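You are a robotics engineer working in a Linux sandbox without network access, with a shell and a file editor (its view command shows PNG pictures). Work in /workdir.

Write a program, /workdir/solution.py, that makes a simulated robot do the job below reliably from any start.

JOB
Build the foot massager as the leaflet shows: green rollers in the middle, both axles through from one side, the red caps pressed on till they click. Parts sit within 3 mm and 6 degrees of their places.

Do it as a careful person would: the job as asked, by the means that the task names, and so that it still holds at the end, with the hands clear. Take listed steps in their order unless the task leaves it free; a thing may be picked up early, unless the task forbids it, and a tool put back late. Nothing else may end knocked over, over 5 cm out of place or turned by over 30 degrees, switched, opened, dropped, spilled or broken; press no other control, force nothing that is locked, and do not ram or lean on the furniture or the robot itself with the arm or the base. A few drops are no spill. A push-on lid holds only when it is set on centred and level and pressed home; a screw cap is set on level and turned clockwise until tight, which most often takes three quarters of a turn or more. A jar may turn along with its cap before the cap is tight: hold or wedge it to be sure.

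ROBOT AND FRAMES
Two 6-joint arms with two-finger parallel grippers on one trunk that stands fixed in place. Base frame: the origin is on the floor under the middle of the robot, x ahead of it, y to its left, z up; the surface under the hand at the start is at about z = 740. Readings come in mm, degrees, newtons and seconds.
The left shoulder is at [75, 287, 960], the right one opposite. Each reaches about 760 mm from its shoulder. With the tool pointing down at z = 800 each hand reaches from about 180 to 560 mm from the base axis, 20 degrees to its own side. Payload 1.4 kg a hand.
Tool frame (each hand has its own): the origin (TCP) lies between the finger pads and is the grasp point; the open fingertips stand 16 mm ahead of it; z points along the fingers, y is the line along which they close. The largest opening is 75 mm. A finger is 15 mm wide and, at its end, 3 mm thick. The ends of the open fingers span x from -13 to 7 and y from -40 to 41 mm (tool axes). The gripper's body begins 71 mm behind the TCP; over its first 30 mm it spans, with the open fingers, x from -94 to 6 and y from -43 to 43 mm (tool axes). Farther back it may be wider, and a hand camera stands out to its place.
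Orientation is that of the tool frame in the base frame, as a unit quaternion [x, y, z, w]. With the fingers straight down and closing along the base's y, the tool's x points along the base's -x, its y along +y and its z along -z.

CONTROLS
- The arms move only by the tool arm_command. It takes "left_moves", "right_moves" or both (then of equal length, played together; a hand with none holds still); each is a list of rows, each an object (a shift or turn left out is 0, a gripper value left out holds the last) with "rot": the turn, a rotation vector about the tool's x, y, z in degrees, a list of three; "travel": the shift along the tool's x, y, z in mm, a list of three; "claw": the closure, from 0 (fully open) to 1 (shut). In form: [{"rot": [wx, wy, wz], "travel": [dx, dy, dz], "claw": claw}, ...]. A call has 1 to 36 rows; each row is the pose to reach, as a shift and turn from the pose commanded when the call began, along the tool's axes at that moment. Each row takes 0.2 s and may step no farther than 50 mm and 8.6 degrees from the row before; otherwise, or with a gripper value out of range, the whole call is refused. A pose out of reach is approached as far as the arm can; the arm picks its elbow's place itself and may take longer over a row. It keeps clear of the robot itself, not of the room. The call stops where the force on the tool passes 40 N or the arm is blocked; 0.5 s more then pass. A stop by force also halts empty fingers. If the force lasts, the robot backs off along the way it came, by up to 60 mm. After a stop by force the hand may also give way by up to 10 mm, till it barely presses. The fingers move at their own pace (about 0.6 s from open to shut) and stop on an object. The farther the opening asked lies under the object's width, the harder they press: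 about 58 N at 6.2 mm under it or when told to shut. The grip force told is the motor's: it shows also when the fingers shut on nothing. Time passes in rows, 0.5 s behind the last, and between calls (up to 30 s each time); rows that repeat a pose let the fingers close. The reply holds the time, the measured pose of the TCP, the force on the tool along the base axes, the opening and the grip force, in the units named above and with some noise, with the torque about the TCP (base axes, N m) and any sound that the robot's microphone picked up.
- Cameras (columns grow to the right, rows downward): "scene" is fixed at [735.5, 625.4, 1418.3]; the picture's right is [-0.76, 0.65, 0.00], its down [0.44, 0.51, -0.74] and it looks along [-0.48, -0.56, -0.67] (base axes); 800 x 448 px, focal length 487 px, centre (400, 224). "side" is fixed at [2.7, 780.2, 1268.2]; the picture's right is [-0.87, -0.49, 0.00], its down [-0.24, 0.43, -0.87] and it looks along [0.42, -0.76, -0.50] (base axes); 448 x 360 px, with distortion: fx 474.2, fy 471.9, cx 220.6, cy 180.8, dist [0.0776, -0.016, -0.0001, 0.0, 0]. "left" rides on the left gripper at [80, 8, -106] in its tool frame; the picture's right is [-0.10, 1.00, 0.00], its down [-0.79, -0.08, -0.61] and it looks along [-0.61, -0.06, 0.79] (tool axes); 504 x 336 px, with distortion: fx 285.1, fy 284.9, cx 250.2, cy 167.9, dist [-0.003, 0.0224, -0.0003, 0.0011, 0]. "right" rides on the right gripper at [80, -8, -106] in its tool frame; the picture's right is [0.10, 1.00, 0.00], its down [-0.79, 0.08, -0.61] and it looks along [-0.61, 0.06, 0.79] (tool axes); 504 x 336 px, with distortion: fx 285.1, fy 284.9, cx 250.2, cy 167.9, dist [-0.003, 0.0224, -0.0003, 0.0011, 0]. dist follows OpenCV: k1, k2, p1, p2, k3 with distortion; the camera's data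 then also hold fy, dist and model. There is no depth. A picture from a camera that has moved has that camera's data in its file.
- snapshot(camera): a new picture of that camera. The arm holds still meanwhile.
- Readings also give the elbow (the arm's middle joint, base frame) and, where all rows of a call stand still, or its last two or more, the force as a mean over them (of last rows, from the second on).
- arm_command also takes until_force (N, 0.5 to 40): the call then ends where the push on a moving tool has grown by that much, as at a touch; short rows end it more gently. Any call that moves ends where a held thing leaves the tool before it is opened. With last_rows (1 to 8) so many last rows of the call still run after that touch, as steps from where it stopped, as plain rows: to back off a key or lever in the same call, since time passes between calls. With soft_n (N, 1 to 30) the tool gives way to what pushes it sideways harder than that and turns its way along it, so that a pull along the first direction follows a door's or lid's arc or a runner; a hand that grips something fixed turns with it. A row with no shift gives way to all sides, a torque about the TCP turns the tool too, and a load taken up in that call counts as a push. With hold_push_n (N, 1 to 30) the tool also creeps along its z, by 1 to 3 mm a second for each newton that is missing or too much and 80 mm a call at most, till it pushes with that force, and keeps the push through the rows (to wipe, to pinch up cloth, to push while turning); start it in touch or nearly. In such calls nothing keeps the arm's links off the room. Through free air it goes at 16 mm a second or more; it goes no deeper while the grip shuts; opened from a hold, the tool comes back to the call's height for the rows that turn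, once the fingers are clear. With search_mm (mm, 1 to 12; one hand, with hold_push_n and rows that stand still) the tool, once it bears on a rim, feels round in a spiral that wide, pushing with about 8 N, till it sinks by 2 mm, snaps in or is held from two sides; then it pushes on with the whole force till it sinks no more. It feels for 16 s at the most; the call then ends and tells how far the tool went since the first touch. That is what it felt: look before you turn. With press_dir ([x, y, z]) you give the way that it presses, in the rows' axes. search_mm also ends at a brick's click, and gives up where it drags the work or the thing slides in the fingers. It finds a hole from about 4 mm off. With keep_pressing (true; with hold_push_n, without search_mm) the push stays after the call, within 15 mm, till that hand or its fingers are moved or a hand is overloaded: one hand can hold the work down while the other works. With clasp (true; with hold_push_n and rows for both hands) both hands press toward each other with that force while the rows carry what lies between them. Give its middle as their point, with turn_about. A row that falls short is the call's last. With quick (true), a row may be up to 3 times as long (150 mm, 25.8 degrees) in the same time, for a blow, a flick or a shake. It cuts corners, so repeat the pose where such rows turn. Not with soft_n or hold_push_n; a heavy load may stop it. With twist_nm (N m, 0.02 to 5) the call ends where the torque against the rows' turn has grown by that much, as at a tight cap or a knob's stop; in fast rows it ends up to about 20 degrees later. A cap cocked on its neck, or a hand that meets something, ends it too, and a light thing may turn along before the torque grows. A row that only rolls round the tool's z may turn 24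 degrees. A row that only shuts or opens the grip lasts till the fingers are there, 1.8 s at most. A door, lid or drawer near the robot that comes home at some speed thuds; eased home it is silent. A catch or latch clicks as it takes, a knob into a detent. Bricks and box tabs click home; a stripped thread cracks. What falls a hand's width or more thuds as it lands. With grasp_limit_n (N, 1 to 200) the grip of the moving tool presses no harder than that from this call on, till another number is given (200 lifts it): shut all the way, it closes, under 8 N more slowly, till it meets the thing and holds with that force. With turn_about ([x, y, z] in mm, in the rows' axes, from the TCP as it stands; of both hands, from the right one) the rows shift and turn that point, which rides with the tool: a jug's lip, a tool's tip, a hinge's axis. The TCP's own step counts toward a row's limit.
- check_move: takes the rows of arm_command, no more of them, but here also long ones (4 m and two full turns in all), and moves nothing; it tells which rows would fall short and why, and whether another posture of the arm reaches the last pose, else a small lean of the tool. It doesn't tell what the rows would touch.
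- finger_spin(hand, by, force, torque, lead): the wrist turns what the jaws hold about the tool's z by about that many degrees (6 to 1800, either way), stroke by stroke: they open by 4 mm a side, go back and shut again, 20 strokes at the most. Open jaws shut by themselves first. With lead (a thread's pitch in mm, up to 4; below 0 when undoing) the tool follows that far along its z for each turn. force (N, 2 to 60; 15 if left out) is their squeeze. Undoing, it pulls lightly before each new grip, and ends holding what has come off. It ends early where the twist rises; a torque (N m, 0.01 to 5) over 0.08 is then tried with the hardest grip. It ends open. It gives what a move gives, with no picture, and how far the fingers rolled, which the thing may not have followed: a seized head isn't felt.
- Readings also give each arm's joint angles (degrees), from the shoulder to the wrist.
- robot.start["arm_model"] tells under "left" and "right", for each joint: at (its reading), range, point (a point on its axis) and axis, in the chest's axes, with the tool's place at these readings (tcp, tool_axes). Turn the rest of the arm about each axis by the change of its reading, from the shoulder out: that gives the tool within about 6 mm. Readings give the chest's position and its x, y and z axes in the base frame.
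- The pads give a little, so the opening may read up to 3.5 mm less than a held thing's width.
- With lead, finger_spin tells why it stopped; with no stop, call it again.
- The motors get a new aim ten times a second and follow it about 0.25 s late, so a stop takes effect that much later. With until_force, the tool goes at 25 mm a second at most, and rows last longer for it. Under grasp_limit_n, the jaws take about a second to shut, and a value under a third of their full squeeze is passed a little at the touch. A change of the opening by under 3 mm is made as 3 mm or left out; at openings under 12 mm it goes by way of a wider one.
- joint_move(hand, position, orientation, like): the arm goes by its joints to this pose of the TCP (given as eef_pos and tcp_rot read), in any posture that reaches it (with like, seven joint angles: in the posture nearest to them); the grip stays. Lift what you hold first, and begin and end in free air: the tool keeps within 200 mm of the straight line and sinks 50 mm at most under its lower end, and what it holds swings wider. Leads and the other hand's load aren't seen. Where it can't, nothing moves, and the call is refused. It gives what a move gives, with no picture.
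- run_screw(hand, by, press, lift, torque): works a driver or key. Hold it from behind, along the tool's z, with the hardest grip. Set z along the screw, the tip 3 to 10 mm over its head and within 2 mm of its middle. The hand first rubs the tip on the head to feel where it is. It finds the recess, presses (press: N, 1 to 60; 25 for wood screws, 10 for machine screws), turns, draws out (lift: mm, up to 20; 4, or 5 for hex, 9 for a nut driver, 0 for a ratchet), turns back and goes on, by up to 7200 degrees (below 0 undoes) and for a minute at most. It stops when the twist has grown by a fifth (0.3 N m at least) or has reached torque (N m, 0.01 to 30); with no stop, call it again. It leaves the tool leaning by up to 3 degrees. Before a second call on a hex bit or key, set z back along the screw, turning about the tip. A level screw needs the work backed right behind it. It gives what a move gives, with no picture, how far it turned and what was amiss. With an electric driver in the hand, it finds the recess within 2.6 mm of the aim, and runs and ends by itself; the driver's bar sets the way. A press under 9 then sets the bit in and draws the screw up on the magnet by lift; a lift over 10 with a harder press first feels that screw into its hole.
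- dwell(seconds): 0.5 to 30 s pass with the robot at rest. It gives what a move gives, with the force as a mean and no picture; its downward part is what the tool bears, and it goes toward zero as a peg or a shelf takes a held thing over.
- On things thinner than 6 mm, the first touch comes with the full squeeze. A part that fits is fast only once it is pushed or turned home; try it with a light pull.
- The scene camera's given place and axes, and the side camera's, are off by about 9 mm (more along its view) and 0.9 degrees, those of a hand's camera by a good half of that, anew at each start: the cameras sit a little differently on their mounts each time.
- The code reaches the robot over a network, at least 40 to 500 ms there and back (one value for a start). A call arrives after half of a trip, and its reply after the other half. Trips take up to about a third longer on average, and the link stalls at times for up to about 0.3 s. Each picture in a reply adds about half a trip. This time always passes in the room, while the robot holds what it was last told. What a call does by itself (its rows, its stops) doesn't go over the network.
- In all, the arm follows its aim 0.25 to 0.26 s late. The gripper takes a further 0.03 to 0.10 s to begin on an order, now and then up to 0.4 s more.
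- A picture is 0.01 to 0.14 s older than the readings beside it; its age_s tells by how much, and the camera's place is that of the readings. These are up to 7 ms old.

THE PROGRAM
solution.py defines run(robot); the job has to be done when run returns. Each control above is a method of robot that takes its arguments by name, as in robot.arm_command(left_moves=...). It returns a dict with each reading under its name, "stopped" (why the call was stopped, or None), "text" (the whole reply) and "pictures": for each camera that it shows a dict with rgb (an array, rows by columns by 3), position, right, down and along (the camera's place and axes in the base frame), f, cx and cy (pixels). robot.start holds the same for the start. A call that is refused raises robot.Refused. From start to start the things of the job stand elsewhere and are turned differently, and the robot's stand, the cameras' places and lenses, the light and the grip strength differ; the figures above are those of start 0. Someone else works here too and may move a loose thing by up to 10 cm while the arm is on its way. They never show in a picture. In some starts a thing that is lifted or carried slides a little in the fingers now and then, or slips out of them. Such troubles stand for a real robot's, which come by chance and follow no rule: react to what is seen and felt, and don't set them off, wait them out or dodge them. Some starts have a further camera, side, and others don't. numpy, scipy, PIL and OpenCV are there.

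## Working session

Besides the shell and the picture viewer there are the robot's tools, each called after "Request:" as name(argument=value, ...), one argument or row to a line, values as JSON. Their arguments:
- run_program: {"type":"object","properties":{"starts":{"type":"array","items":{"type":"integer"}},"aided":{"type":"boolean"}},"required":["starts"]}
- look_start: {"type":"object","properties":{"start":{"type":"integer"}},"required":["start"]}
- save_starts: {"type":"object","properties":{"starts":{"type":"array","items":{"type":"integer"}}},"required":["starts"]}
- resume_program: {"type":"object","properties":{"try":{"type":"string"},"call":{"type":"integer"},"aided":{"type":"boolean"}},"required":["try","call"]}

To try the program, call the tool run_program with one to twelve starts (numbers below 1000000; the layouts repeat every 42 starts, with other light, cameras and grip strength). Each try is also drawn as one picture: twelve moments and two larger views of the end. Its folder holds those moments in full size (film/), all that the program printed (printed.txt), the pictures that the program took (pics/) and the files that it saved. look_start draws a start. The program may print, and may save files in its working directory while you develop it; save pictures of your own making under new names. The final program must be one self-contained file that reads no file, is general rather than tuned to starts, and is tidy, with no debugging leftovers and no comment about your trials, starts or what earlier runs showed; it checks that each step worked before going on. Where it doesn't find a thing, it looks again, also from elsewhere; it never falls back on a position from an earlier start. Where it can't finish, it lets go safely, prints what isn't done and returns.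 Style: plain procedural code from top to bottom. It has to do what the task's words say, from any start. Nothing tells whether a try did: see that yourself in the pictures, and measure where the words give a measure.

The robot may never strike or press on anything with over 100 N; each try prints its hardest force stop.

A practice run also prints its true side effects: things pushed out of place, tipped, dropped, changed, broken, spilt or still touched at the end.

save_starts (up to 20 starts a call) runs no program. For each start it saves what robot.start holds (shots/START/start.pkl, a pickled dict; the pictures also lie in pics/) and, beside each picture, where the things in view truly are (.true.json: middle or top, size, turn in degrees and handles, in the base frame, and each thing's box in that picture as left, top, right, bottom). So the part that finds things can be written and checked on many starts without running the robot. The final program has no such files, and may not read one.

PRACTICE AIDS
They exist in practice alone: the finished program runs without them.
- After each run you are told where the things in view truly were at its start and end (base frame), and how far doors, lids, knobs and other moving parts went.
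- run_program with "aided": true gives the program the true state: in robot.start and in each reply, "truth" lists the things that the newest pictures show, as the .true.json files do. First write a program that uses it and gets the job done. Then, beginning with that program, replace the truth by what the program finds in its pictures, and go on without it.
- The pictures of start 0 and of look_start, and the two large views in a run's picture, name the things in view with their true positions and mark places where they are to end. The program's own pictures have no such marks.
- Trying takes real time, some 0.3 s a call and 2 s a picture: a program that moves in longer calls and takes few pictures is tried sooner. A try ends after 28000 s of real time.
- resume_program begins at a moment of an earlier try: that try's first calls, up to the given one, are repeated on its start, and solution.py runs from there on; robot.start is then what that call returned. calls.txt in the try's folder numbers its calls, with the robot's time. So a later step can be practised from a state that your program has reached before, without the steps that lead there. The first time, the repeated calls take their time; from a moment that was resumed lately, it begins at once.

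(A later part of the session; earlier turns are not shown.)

```bash
cd /workdir; ls; wc -l src/*.py dev/*.py; cat src/j_steps.py
```

```text
build.py
dev
lg
ls1
pics
runs
shots
solution.py
src
start0
tab.py
v
   214 src/a_geom.py
    80 src/b_shapes.py
   234 src/c_vision.py
    71 src/d_calibration.py
   261 src/e_motion.py
   158 src/f_survey.py
   112 src/g_parts.py
   217 src/h_frame.py
   225 src/i_handling.py
   309 src/j_steps.py
   107 src/k_main.py
  2067 dev/_all.py
   180 dev/b_vision_old.py
    48 dev/base0.py
    79 dev/devkit.py
    18 dev/e1.py
    30 dev/e2.py
    22 dev/e3.py
    26 dev/e4.py
    13 dev/e5.py
    27 dev/e6.py
    21 dev/e7.py
    35 dev/e8.py
     9 dev/ed.py
    51 dev/kin0.py
     7 dev/leaf.py
    20 dev/lib.py
    21 dev/m1.py
    21 dev/m2.py
    27 dev/main.py
    18 dev/mont.py
    31 dev/t1.py
     9 dev/t10.py
     9 dev/t11.py
    48 dev/t12.py
    14 dev/t13.py
    12 dev/t14.py
    19 dev/t15.py
    26 dev/t16.py
    27 dev/t17.py
    37 dev/t18.py
    21 dev/t19.py
    16 dev/t2.py
    36 dev/t20.py
    18 dev/t21.py
    20 dev/t22.py
    23 dev/t23.py
     3 dev/t24.py
    20 dev/t25.py
    13 dev/t26.py
    16 dev/t27.py
    18 dev/t28.py
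    12 dev/t29.py
    33 dev/t3.py
    30 dev/t30.py
    12 dev/t31.py
    17 dev/t32.py
     5 dev/t33.py
    27 dev/t4.py
    23 dev/t40.py
     5 dev/t41.py
    10 dev/t42.py
    13 dev/t43.py
     8 dev/t44.py
    19 dev/t45.py
    27 dev/t5.py
    19 dev/t6.py
    23 dev/t7.py
    12 dev/t8.py
    15 dev/t9.py
    98 dev/vis0.py
    12 dev/x1.py
    20 dev/x2.py
    50 dev/x3.py
  5654 total
# ---------------------------------------------------------------- the rollers

def see_rollers():
    """Measure the seated rollers along their axis. Those that have left their cradles count as loose again."""
    views = {side: see_frame("right", yaw_of(world["frame"]) + 90, 55 * side) for side in (-1, 1)}
    dump("seated2", list(views.values()))  #D
    rollers, strays = seated(ROLLERS), []
    for part in rollers:
        part["seat"][0, 3] = np.clip(part["seat"][0, 3], -ROLLER_LENGTH, ROLLER_LENGTH)
    for part in rollers:
        near = [view for side, view in views.items() if side != -part["side"]]
        found = fit_part(near, place_of(part), part["kind"], [4, 2, 0.5, 0.01, 0.5, 3], things(part)[1:])
        offset = to_step(inv(place_of(part)) @ found["place"])
        if found["sure"] and abs(offset[1]) < 3.5 and abs(offset[5]) < 8:
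            part["seat"] = part["seat"] @ shift(x=offset[0])
        elif not seated(["axle"], np.sign(part["seat"][1, 3])):
            strays.append(part)
        say("   seated", part["kind"], part["seat"][:2, 3], found["agree"], found["share"], offset, "STRAY" if strays and strays[-1] is part else "")  #D
    for side, view in views.items(): show(view, things()[:1] + [(place_of(p), SHAPES[p["kind"]]) for p in world["parts"] if "seat" in p], f"seated{side}")  #D
    for part in strays:
        forget(part)
    for kind in {part["kind"] for part in strays}:
        search(kind, "right", world["frame"][:3, 3])


def over_frame(hand, spot):
    """Bring the hand to a pose that depends on the frame's place, and see from there that the frame is there."""
    for _ in range(3):
        travel(hand, spot())
        view = snap(hand)
        if not take_in_frame(view):
            see_frame(hand)
        elif miss(hand, spot()) < 12:
            return view
    raise Mishap("the frame isn't where it was")


def lay_roller(kind, row, side):
    """Lower a roller into its cradle. An outer one comes down clear of its cheek and is then pushed up to it."""
    hand = WORKER[kind]
    fetch(kind)
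    held = arms[hand]["held"]
    others = {part["side"]: part["seat"][0, 3] for part in seated(ROLLERS, row)}
    if not side:
        x = (others[1] + others[-1]) / 2
    else:
        x = side * max(OUTER_SEAT - 5, (OUTER_SEAT + ROLLER_LENGTH + side * others.get(0, -20 * side)) / 2)
    lean = lean_at(hand, [shift(z=z) @ seat(kind, row, x) for z in (50, 5)], inv(held["grip"]), ROLLER_GAP, things())

    def spot(dx=0, z=50):
        return world["frame"] @ shift(z=z) @ seat(kind, row, x + dx) @ turn(x=lean) @ inv(held["grip"])

    sight_held(hand, [over_frame(hand, spot)])
    touched_frame()
    for dx in (0, 2.5, -2.5, 5, -5) if 0 in others or not side else (0, -3 * side, -6 * side):
        settle(hand, spot(dx, 49), 0.8, focus(loose=tool(hand)[2, :3]))
        if creep(hand, spot(dx, 4), 7, 3):
            break
        check_hold(hand)
        move(hand, spot(dx, 49), touching=True)
    else:
        raise Mishap("the roller meets something on its way down")
    if side:
        dx = side * (OUTER_SEAT + 3) - x
        creep(hand, spot(dx, 0), 6)
    settle(hand, spot(dx, -0.5), 1.2, tries=2)
    check_hold(hand)
    say("laid", lean, dx, apply(inv(world["frame"]), held_place(hand)[:3, 3]))  #D
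    release(hand, ROLLER_GAP, spot()[:3, :3] @ held["grip"][:3, 2] * 45)
    world["parts"].append(dict(kind=kind, side=side, seat=seat(kind, row, side * OUTER_SEAT)))


def shift_roller(part, distance):
    """Slide a seated roller along the frame's x."""
    hand, hold = "right", shift(z=4) @ HOLD[part["kind"]]
    lean = lean_at(hand, [shift(x, 0, z) @ part["seat"] for x, z in ((0, 45), (0, 2), (distance / 2, 2))],
                   hold, ROLLER_GAP, things(part))

    def spot(z=45):
        return world["frame"] @ part["seat"] @ turn(x=lean) @ shift(z=z) @ hold

    set_gap(hand, ROLLER_GAP)
    over_frame(hand, spot)
    settle(hand, spot(), 1.0, focus(loose=tool(hand)[2, :3]))
    touched_frame()
    if creep(hand, spot(0), 12):
        settle(hand, spot(0), 1.0, tries=4)
        if shut(hand, 2 * ROLLER_RADIUS):
            goal = shift(*world["frame"][:3, 0] * distance) @ tool(hand)
            creep(hand, goal, 5)
            settle(hand, goal, 0.7, tries=3)
            say("shifted", part["kind"], distance, to_step(inv(world["frame"]) @ tool(hand) @ inv(goal) @ world["frame"]))  #D
            part["seat"] = shift(x=distance) @ part["seat"]
    release(hand, ROLLER_GAP, (spot() - spot(0))[:3, 3])


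def fill_row(row):
    """Lay the rollers that a row lacks: first the brown ones at the cheeks, then the green one between them."""
    for _ in range(10):
        held = arms["right"]["held"]
        if not held and seated(ROLLERS):
            see_rollers()
        there = {part["side"]: part for part in seated(ROLLERS, row)}
        lacking = [side for side in (-1, 1, 0) if side not in there]
        astray = [part for side, part in there.items() if side and side * part["seat"][0, 3] < PITCH]
        if not lacking:
            return
        if lacking == [0] and astray and not held:
            shift_roller(astray[0], astray[0]["side"] * (OUTER_SEAT + 2) - astray[0]["seat"][0, 3])
        else:
            lay_roller("brown" if lacking[0] else "green", row, lacking[0])
        say("TRUTH", truth_local())  #D
    raise Mishap("the rollers don't stay in their cradles")


def space_rollers():
    """Spread the rollers evenly, which their axles have dragged to one side."""
    for _ in range(5):
        see_rollers()
        jobs = []
        for part in seated(ROLLERS):
            x, goal = part["seat"][0, 3], part["side"] * PITCH
            if not -1.2 < (x - goal) * (part["side"] or 1) < (1.9 if part["side"] else 1.2):
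                jobs.append((part, goal - np.clip(x, -OUTER_SEAT, OUTER_SEAT)))
        if not jobs:
            return
        for part, distance in sorted(jobs, key=lambda job: -job[0]["side"] * np.sign(job[1])):
            shift_roller(part, distance)
        say("TRUTH", truth_local())  #D
    raise Mishap("the rollers don't stay evenly spaced")


# ---------------------------------------------------------------- the axles

AXLE_STAGES = (-157, -140, -100, -58, -18, 2)     # each ends just past a place where the tip may catch
TIP_OFFSETS = ((0, 0), (0, -2), (0, 2), (2, 0), (-2, 0), (0, -4), (3, -2), (-3, -2))


def sight_from_other(hand, target, distance, viewpoints):
    """Measure with the other hand's camera how the part in this hand lies to the frame."""
    views = [look(OTHER[hand], apply(world["frame"], target), yaw_of(world["frame"]) + heading, tilt, distance, 30)
             for heading, tilt in viewpoints]
    views = [view for view in views if view and take_in_frame(view)]
    if not views:
        raise Mishap("the frame is out of sight")
    sight_held(hand, views)


def watch_frame(before):
    """Follow the frame with the right camera, which stands still. Gives the new fit and how far it was pushed along."""
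    seen = fit_frame(snap("right"), before["place"])
    if not seen["score"]:
        raise Mishap("the frame isn't where it was")
    moved = to_step(inv(before["place"]) @ seen["place"])
    touched_frame(world["frame"] @ flat(*moved[:2], 0, moved[5]))
    return seen, moved[0]


def push_axle(row):
    """Push an axle through a row. Where its tip catches, draw it back a little and aim it beside the last try."""
    hand = "left"
    fetch("axle")
    held = arms[hand]["held"]
    lean = lean_at(hand, [seat("axle", row, x) for x in (-AXLE_TRAVEL, 5)], HOLD["axle"])

    def spot(x, y=0, z=0):
        """The axle at x from home, with its tip set off by y and z: once well inside, by a tilt about the hole."""
        depth = SHAFT_LENGTH + x - 7
        aside = turn(0, -z / depth / RAD, y / depth / RAD) if depth > 40 else shift(0, y, z)
        return world["frame"] @ seat("axle", row, 7) @ aside @ shift(x=x - 7) @ turn(x=lean) @ inv(held["grip"])

    park("right")
    travel(hand, raised(hand, spot(-AXLE_TRAVEL)))
    sight_from_other(hand, (-80, 0, 45), 310, [(115, 45)])
    weights = focus(apply(held["grip"], [(0, 0, 0), (SHAFT_LENGTH, 0, 0)]), held["grip"][:3, 0])
    travel(hand, spot(-AXLE_TRAVEL))
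    settle(hand, spot(8 - AXLE_TRAVEL), 1.2, weights)
    sight_from_other(hand, (-80, 0, 30), 310, [(105, 45), (140, 10)])
    spare = line(hand, arms[hand]["q"], spot(5), 70)
    view = look("right", apply(world["frame"], (0, 0, 25)), yaw_of(world["frame"]) + 160, 30, 320, 28, spare)
    seen = fit_frame(view, world["frame"]) if view else dict(score=0)
    if not seen["score"] or gap_between(seen["place"], world["frame"])[0] > 6:
        raise Mishap("the frame isn't where it was")
    settle(hand, spot(10 - AXLE_TRAVEL), 1.0, weights)
    touched_frame()
    for x in AXLE_STAGES:
        for offset in TIP_OFFSETS:
            if any(offset):
                creep(hand, spot(x - 26), 12, 8, weights)
                settle(hand, spot(x - 24, *offset), 1.0, weights, 4)
            done = creep(hand, spot(x, *offset), 8, 4, weights) and settle(hand, spot(x, *offset), 2, weights, 3)
            seen, pushed = watch_frame(seen)
            say("axle in", x, offset, done, pushed, to_step(inv(spot(x) @ held["grip"]) @ held_place(hand)), truth_local("steel"))  #D
            check_hold(hand)
            if x > 0 or done and pushed < 3:
                break
        else:
            raise Mishap("the axle has caught on its way")
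    release(hand, OPENING["axle"], spot(0)[:3, :3] @ held["grip"][:3, :3] @ (-8, 0, 30))
    world["parts"].append(dict(kind="axle", seat=seat("axle", row)))


# ---------------------------------------------------------------- the caps

CAP_OFFSETS = ((0, 0), (0, -2), (0, 2), (2, 0), (-2, 0))


def strain(hand, point, force):
    """Degrees by which the joints give way when the hand pushes with this force at a point."""
    arm = arms[hand]
    _, axes, points = chain(hand, arm["q"] + arm["zero"], arm["base"])
    return force @ jacobian(axes, points, point)[:3] / RAD / 1000 / STIFFNESS


def clicked():
    """Whether the cap was heard to snap on, and not to pop off since."""
    return world["sounds"][-1:] in (["snap"], ["click"])


def squeeze(point, way, distance):
    """Press the hands together along a line, harder and harder, until something clicks.

    They have this distance to go freely. The joints are commanded as much further as they give
    way, so that the hands keep their poses.
    """
    poses = {hand: tool(hand) for hand in HANDS}
    extra = {hand: np.zeros(6) for hand in HANDS}
    world["sounds"] = []
    for force in range(4, 48, 2):
        closed = sum(SIDE[hand] * (tool(hand) - poses[hand])[:3, 3] @ way for hand in HANDS)
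        if force > 12 and closed < distance - 3:
            break
        aims = {}
        for hand, share in zip(HANDS, (0.35, -0.65)):
            q = line(hand, arms[hand]["q"], shift(*way * closed * share) @ poses[hand], 50)[-1]
            extra[hand] = np.clip(extra[hand] + 0.3 * (q - arms[hand]["q"]), -3, 3)
            aims[hand] = [q + arms[hand]["droop"] + extra[hand] + strain(hand, point, SIDE[hand] * force * way)]
        done = command(aims, hold=1)
        say("squeeze", force, done, *[to_step(inv(world["frame"]) @ tool(h) @ inv(poses[h]) @ shift(*point) @ pose(world["frame"][:3, :3])) - np.r_[apply(inv(world["frame"]), point), 0, 0, 0] for h in HANDS], closed - distance, world["robot"].last["left_force"], world["robot"].last["right_force"])  #D
        if DEBUG_SQUEEZE: snap("right"); say("      ", truth_local("axle"))  #D
        if not done or clicked():
            break
    command({hand: list(np.linspace(arm["aim"], arm["q"] + arm["droop"], 9)[1:]) for hand, arm in arms.items()}, 1)


def stands_out(view, part):
    """How far a seated axle or cap is seen from its place, along its own x, or None if it isn't seen."""
    found = fit_part([view], place_of(part), part["kind"], [4, 0.5, 0.5, 0.01, 0.1, 0.1], things(part))
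    say("   home", part["kind"], found["agree"], found["share"], found["sure"], to_step(inv(place_of(part)) @ found["place"]))  #D
    show(view, [(world["frame"], FRAME), (found["place"], SHAPES[part["kind"]])], "home", gripper_of(view) + things(part))  #D
    return to_step(inv(place_of(part)) @ found["place"])[0] if found["sure"] else None


def back_axle(row):
    """Take the head of a seated axle with the left hand. Gives the way back from it."""
    hand = "left"
    part, = seated(["axle"], row)
    lean = lean_at(hand, [shift(z=z) @ part["seat"] for z in (0, 45)], BACKING, OPENING["axle"], things()[:1])

    def spot(x=-25, z=45):
        return place_of(part) @ turn(x=lean) @ shift(x, 0, z) @ BACKING

    arms[hand]["claw"] = 1 - OPENING["axle"] / 75
    out = min((stands_out(over_frame(hand, spot), part) or 0) + 1.5, 0)
    move(hand, spot(out - 4, 24))
    settle(hand, spot(out - 4, 24), 1.5)
    touched_frame()
    if creep(hand, spot(out, 0), 9):
        settle(hand, spot(out, 0), 1.2, tries=4)
    back = (spot() - spot(0, 0))[:3, 3]
    if not shut(hand, 2 * KNOB):
        raise Mishap("the fingers missed the axle's head")
    return back


def press_cap(row):
    """Press a cap on the tip of an axle, whose head the left hand holds against it."""
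    hand = "right"
    fetch("cap")
    held = arms[hand]["held"]
    aside = shift(0, *CAP_OFFSETS[world["misses"] % len(CAP_OFFSETS)])
    lean = lean_at(hand, [seat("cap", row, x) for x in (35, 0)], HOLD["cap"])

    def spot(x=30, z=32):
        return world["frame"] @ aside @ shift(z=z) @ seat("cap", row, x) @ turn(x=lean) @ inv(held["grip"])

    over_frame(hand, spot)
    sight_from_other(hand, (70, 15 * row, 45), 260, [(50, 40), (-15, 40)])
    say("TRUTH", truth_local("axle"), "thought", apply(inv(world["frame"]), held_place(hand)[:3, 3]))  #D
    back = back_axle(row)
    check_hold(hand)
    way = world["frame"][:3, 0]
    weights = focus(apply(held["grip"], [(0, 0, 0), (40, 0, 0)]), held["grip"][:3, 0])
    move(hand, spot(26, 0))
    settle(hand, spot(22, 0), 0.8, weights)
    for x in (17, 13, 9):
        if not creep(hand, spot(x, 0), 5, 2, weights):
            break
    squeeze(held_place(hand)[:3, 3], way, (tool(hand) - spot(0, 0))[:3, 3] @ way)
    touched_frame()
    if not clicked():
        world["misses"] += 1
        raise Mishap("the cap hasn't clicked")
    set_gap(hand, OPENING["cap"])
    release("left", OPENING["axle"], back)
    release(hand, OPENING["cap"], (spot(15, 45) - spot(0, 0))[:3, 3])
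    world["parts"].append(dict(kind="cap", seat=seat("cap", row)))
```

```bash
cd /workdir; cat src/k_main.py src/h_frame.py
```

```text
# ---------------------------------------------------------------- the job

def look_round():
    """Find the frame and the parts, and calibrate both arms."""
    if not find_frame(survey("left") + survey("right")):
        raise Mishap("the frame is not to be seen")
    map_table(25)
    for hand in ("right", "left"):
        study_frame(hand, 5)
    map_table(0)
    for kind in SHAPES:
        register(world["views"], kind)
    say("parts", [(p["kind"], p["place"][:3, 3], round(yaw_of(p["place"]))) for p in world["parts"]])  #D


def set_frame():
    """Stand the frame at the place of work and refine the calibration there."""
    place_frame()
    for hand in HANDS:
        study_frame(hand, 5)
    world["work place"] = world["frame"]
    say("misfits", [round(s["misfit"]) for s in world["sightings"]], [arms[h]["zero"] for h in HANDS])  #D


def build_row(row):
    fill_row(row)
    push_axle(row)


def check_build():
    """Space the rollers, and see that the axles and the caps are home."""
    space_rollers()
    for hand, kind, x in (("left", "axle", -70), ("right", "cap", 70)):
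        view = see_frame(hand, yaw_of(world["frame"]) + 90, x)
        for part in seated([kind]):
            out = stands_out(view, part)
            if out is None or abs(out) > 3:
                raise Mishap("the " + kind + " part isn't home")


def recover():
    """Bring both hands up from the work, and look for what they have lost."""
    lost = []
    for hand in ("right", "left"):
        arm = arms[hand]
        if arm["held"] and slipped(hand):
            lost.append((arm["held"]["kind"], hand, held_place(hand)[:3, 3]))
            arm["held"] = None
        elif not arm["held"] and arm["claw"] == 1:
            set_gap(hand, min(arm["gap"] + 14, 75))
        draw_back(hand)
        if not arm["held"]:
            arm["claw"] = 0.0
    for kind, hand, near in lost:
        search(kind, hand, near)


def attempt(step, *details):
    """Do a step, afresh after each mishap. Tells whether it was done."""
    world["misses"] = 0
    for failures in range(9):
        try:
            if failures:
                recover()
            if max(np.divide(gap_between(world.get("work place", world["frame"]), world["frame"]), (30, 10))) > 1:
                set_frame()
            step(*details)
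            return True
        except (Mishap, world["robot"].Refused) as mishap:
            print("Mishap:", mishap)
            say("MISHAP", mishap, "\n", traceback.format_exc().split("\n")[-4:-2], truth_local()); checkpoint(f"mishap{DEV['n']}")  #D
    return False


def let_go():
    """Put down what the hands hold and take them out of the way."""
    for hand in HANDS:
        try:
            recover()
            if arms[hand]["held"]:
                park(OTHER[hand])
                put_down(hand)
            park(hand)
        except (Mishap, world["robot"].Refused) as mishap:
            print("Mishap:", mishap)


STEPS = [("finding the parts", look_round), ("setting the frame", set_frame),
         ("the first row of rollers and its axle", build_row, 1), ("the second row and its axle", build_row, -1),
         ("the first cap", press_cap, 1), ("the second cap", press_cap, -1), ("spacing the rollers", check_build)]


def run(robot):
    world.update(robot=robot, frame=np.eye(4), sightings=[], stands=[], views=[], parts=[], sounds=[])
    for hand in HANDS:
        set_up_arm(hand, robot.start)
    note(robot.start)
    world["views"] += [sight_fingers(prepare(hand, robot.start["pictures"][hand])) for hand in HANDS]
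    for i, (_, *step) in enumerate(STEPS):
        if not attempt(*step):
            print("Not done:", ", ".join(name for name, *_ in STEPS[i:]))
            break
    else:
        print("The massager is built.")
    let_go()


# ---------------------------------------------------------------- grips and the place of work

# The tool's pose on a level part. The axle is held with the camera on the side of its tip, and the
# cap high up, above the slats of its cradle.
HOLD = {"brown": shift(-5, 0, 5) @ downward(0, 20), "green": shift(-5, 0, 5) @ downward(0, 20),
        "cap": shift(-7.5, 0, 11.5) @ downward(0, 35), "axle": shift(-12, 0, 7) @ downward(180, -15)}
BACKING = shift(-18, 0, 6) @ downward(0, 35)     # on the head of a seated axle
WORKER = {"brown": "right", "green": "right", "cap": "right", "axle": "left"}
LEANS = (0, 8, -8, 16, -16, 24, -24, 32, -32)
ROWS = (1, -1)
ROLLERS = ("brown", "green")
PITCH = 40.7                                     # from one roller to the next
OUTER_SEAT = CHEEK_IN - ROLLER_LENGTH / 2        # of a roller that touches its cheek
AXLE_TRAVEL = SHAFT_LENGTH + 18
FOOTPRINT = np.array([(x, y, 0) for x in np.linspace(-76, 76, 9) for y in np.linspace(-70, 70, 9)])
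CORRIDOR = np.array([(x, y, 0) for x in np.arange(-280, -76, 12) for y in np.linspace(-53, 53, 9)])


def seat(kind, row, x=0.0):
    """A part's place in the frame, whose x is the way that the axles go in. x shifts the part along it."""
    if kind == "axle":
        return shift(x - CHEEK_OUT, row * ROW, BORE)
    if kind == "cap":
        return shift(x + CHEEK_OUT + CAP_LENGTH / 2, row * ROW, BORE + 0.5) @ turn(z=180)
    return shift(x, row * ROW, BORE - 1) @ turn(z=180)


def seated(kinds=SHAPES, row=None):
    return [part for part in world["parts"]
            if part["kind"] in kinds and "seat" in part and row in (None, np.sign(part["seat"][1, 3]))]


def loose(kinds=SHAPES):
    return [part for part in world["parts"] if part["kind"] in kinds and "seat" not in part]


def room_for(hand, tools, gap, bodies=()):
    """Degrees that the joints have to spare at these poses, or 0 if the hand would touch something."""
    room = 90.0
    for each in tools:
        q = joints_for(hand, each)
        if q is None:
            return 0.0
        room = min(room, joint_room(hand, q))
    points = np.vstack([apply(each, hand_points(gap)) for each in tools])
    return room if aloft(points, TABLE_Z) and clearance(points, bodies) > 0 else 0.0


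def best_lean(hand, places, hold, gap=45, bodies=()):
    """The least roll about a part's axis with which the hand can hold it at all these places, or None."""
    best, most = None, 3
    for lean in LEANS:
        room = room_for(hand, [place @ turn(x=lean) @ hold for place in places], gap, bodies)
        if room > 9:
            return lean
        if room > most:
            best, most = lean, room
    return best


def lean_at(hand, seats, hold, gap=45, bodies=()):
    lean = best_lean(hand, [world["frame"] @ each for each in seats], hold, gap, bodies)
    if lean is None:
        raise Mishap("the " + hand + " hand has no room at the frame")
    return lean


def within_reach(frame, spare):
    """Whether the hands can fit every part with the frame standing there, with some lean to spare."""
    jobs = [("right", "brown", HOLD["brown"], OUTER_SEAT, -OUTER_SEAT, 16),
            ("left", "axle", HOLD["axle"], -AXLE_TRAVEL - 10, 10, 32),
            ("right", "cap", HOLD["cap"], 40, -10, 24), ("left", "axle", BACKING, -25, 10, 32)]
    for (hand, kind, hold, first, last, most), row in itertools.product(jobs, ROWS):
        lean = best_lean(hand, [frame @ seat(kind, row, x) for x in (first, last)], hold)
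        if lean is None or abs(lean) > max(most - spare, 16):
            return False
    return True


def obstacles():
    """A map of the distance to the tray, the rack, the leaflet and the loose parts."""
    layer = np.minimum(world["stock"], world["leaflet"] - 10)
    for part in loose():
        shaft = [(apply(part["place"], (x, 0, 0)), 4) for x in range(0, 171, 8) if part["kind"] == "axle"]
        for point, radius in [(middle_of(part), 1.2 * RADIUS[part["kind"]])] + shaft:
            layer = np.minimum(layer, norm(GRID - point[:2], axis=2) - radius)
    return layer


def work_cost(frames):
    """How unsuitable places of the frame are: far from the shoulders, askew, or cramped."""
    def placed(points):
        return points @ frames[:, :3, :3].transpose(0, 2, 1) + frames[:, None, :3, 3]

    layer = obstacles()
    rim = on_map(world["room"], placed(0.8 * FOOTPRINT)).min(1)
    room, corridor = (on_map(layer, placed(points), 99).min(1) for points in (FOOTPRINT, CORRIDOR))
    cost = (wrap(np.arctan2(frames[:, 1, 0], frames[:, 0, 0]) / RAD + 95) / 20) ** 2
    for hand, xs in (("left", (-100, -270)), ("right", (-20, 100))):
        ends = placed(np.array([(x, row * ROW, 0) for x in xs for row in ROWS]))
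        cost += (np.maximum(norm(ends[..., :2] - arms[hand]["points"][0, :2], axis=2).max(1) - 380, 0) / 70) ** 2
    cost += sum((np.maximum(ample - have, 0) / 15) ** 2 for ample, have in ((50, rim), (35, room), (28, corridor)))
    return np.where((rim > 5) & (room > 6) & (corridor > 4), cost, np.inf)


def choose_work_place():
    frames = np.array([on_table(x, y, yaw) for x in range(280, 620, 10) for y in range(-120, 240, 10)
                       for yaw in range(-130, -69, 5)])
    cost = work_cost(frames)
    for i in np.argsort(cost)[:min(300, np.isfinite(cost).sum())]:
        if within_reach(frames[i], 8):
            say("work place", frames[i][:2, 3], yaw_of(frames[i]), cost[i], cost.min())  #D
            return frames[i]
    raise Mishap("there is no place to work within reach of both hands")


# ---------------------------------------------------------------- moving the frame

CHEEK_HOLDS = [shift(side * (CHEEK_IN + CHEEK_OUT) / 2, 0, 40) @ downward(heading, pitch)
               for side in (1, -1) for heading in (90, -90) for pitch in (0, 15, 30, -15)]
CHEEK_GAP = 44
HALTS = ((1, 1), (1, 0.5), (0.5, 0.5), (1, 0), (0.5, 0))      # shares of the way and of the turn


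def carry_plan(goal):
    """A hand, its hold on a cheek and the frame's places on the way to the goal, or to a halt before it.

    A frame with parts in it is taken by the top of the cheek, and drawn over the table.
    """
    start, room, loaded = world["frame"], obstacles(), bool(seated())
    spin = wrap(yaw_of(goal) - yaw_of(start), 360 if loaded else 180)
    spins = [spin] if loaded else [spin, spin - 180 * np.sign(spin)]
    holds = [shift(z=17 * loaded) @ hold for hold in CHEEK_HOLDS]
    for (shifted, turned), whole, delay in itertools.product(HALTS, spins, (1, 3)):
        places = [flat(*(start[:3, 3] + (goal - start)[:3, 3] * shifted * share),
                       yaw_of(start) + whole * turned * share ** delay) for share in np.linspace(0, 1, 9)]
        footprints = np.array([apply(place, FOOTPRINT) for place in places])
        least = min(12, on_map(world["leaflet"], footprints[0]).min() - 3)
        if on_map(world["leaflet"], footprints).min() < least or on_map(room, footprints[-1]).min() < 6:
            continue
        if on_map(world["room"], apply(places[-1], 0.8 * FOOTPRINT)).min() < 5:
            continue
        lift = shift(z=0 if loaded else 14 if on_map(room, footprints[1:]).min() > 8 else 62)
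        places = [start] + [lift @ place for place in places] + places[-1:]
        stops = [shift(z=45) @ start, *places, shift(z=45) @ places[-1]]
        options = [(room_for(hand, [place @ hold for place in stops], 45), hand, hold)
                   for hand in HANDS if not arms[hand]["held"] for hold in holds
                   if clearance(apply(start @ hold, hand_points(CHEEK_GAP)), things()[1:]) > 0]
        options = [(min(15, spare) - 25 * hold[2, 2], hand, hold) for spare, hand, hold in options if spare]
        if options:
            say("carry", shifted, turned, whole, delay, lift[2, 3], max(options, key=lambda option: option[0])[:2], max(options, key=lambda option: option[0])[2][:3, 2])  #D
            return *max(options, key=lambda option: option[0])[1:], places
    raise Mishap("neither hand can move the frame")


def touched_frame(place=None):
    """The frame may have moved: the next pictures tell afresh where it stands."""
    add_stand(world["frame"] if place is None else place)


def see_frame(hand, heading=None, x=0):
    """Look at the frame, from further sides if need be, and over the whole table at last."""
    park(OTHER[hand])
    middle = apply(world["frame"], (x, 0, 25))
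    heading = bearing(hand, middle) if heading is None else heading
    for swerve, tilt, distance in ((0, 25, 285), (40, 20, 380), (-40, 20, 380)):
        view = look(hand, middle, heading + swerve, tilt, distance, 23)
        if view and take_in_frame(view):
            return view
    if not find_frame(survey(hand) + survey(OTHER[hand])):
        raise Mishap("the frame is not to be seen")
    raise Mishap("the frame has moved far")


def carry_frame(goal):
    hand, hold, places = carry_plan(goal)
    see_frame(hand, yaw_of(places[0] @ hold @ turn(y=180)))
    if max(np.divide(gap_between(places[0], world["frame"]), (15, 8))) > 1:
        return
    grasp = world["frame"] @ hold
    travel(hand, shift(z=45) @ grasp)
    set_gap(hand, CHEEK_GAP)
    settle(hand, shift(z=45) @ grasp, 2)
    touched_frame()
    if creep(hand, grasp, 15) and shut(hand, CHEEK_OUT - CHEEK_IN):
        path = [arms[hand]["q"]]
        for place in places[1:-1]:
            path += line(hand, path[-1], place @ hold, 20)
        if follow(hand, path[1:], touching=True):
            move(hand, shift(z=-1.5) @ places[-1] @ hold, 3, touching=True)
        else:
            move(hand, pose(tool(hand)[:3, :3], np.r_[tool(hand)[:2, 3], grasp[2, 3]]), 4, touching=True)
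        say("carried", arms[hand]["gap"], to_step(inv(places[-1] @ hold) @ tool(hand)))  #D
        touched_frame(tool(hand) @ inv(hold))
    release(hand, CHEEK_GAP, (0, 0, 45))
    see_frame(hand)


def face_frame():
    """Call that way the frame's x which leads to the robot's right."""
    if world["frame"][1, 0] > 0 and not seated():
        touched_frame(world["frame"] @ turn(z=180))


def place_frame():
    """Bring the frame to where both hands can work on it."""
    goal = choose_work_place()
    for _ in range(6):
        face_frame()
        now, best = work_cost(np.array([world["frame"], goal]))
        say("frame at", world["stands"][-1], "cost", now, best)  #D
        if now < best + 1.5 and within_reach(world["frame"], 0):
            return
        carry_frame(goal)
    raise Mishap("the frame doesn't come to the place of work")
```

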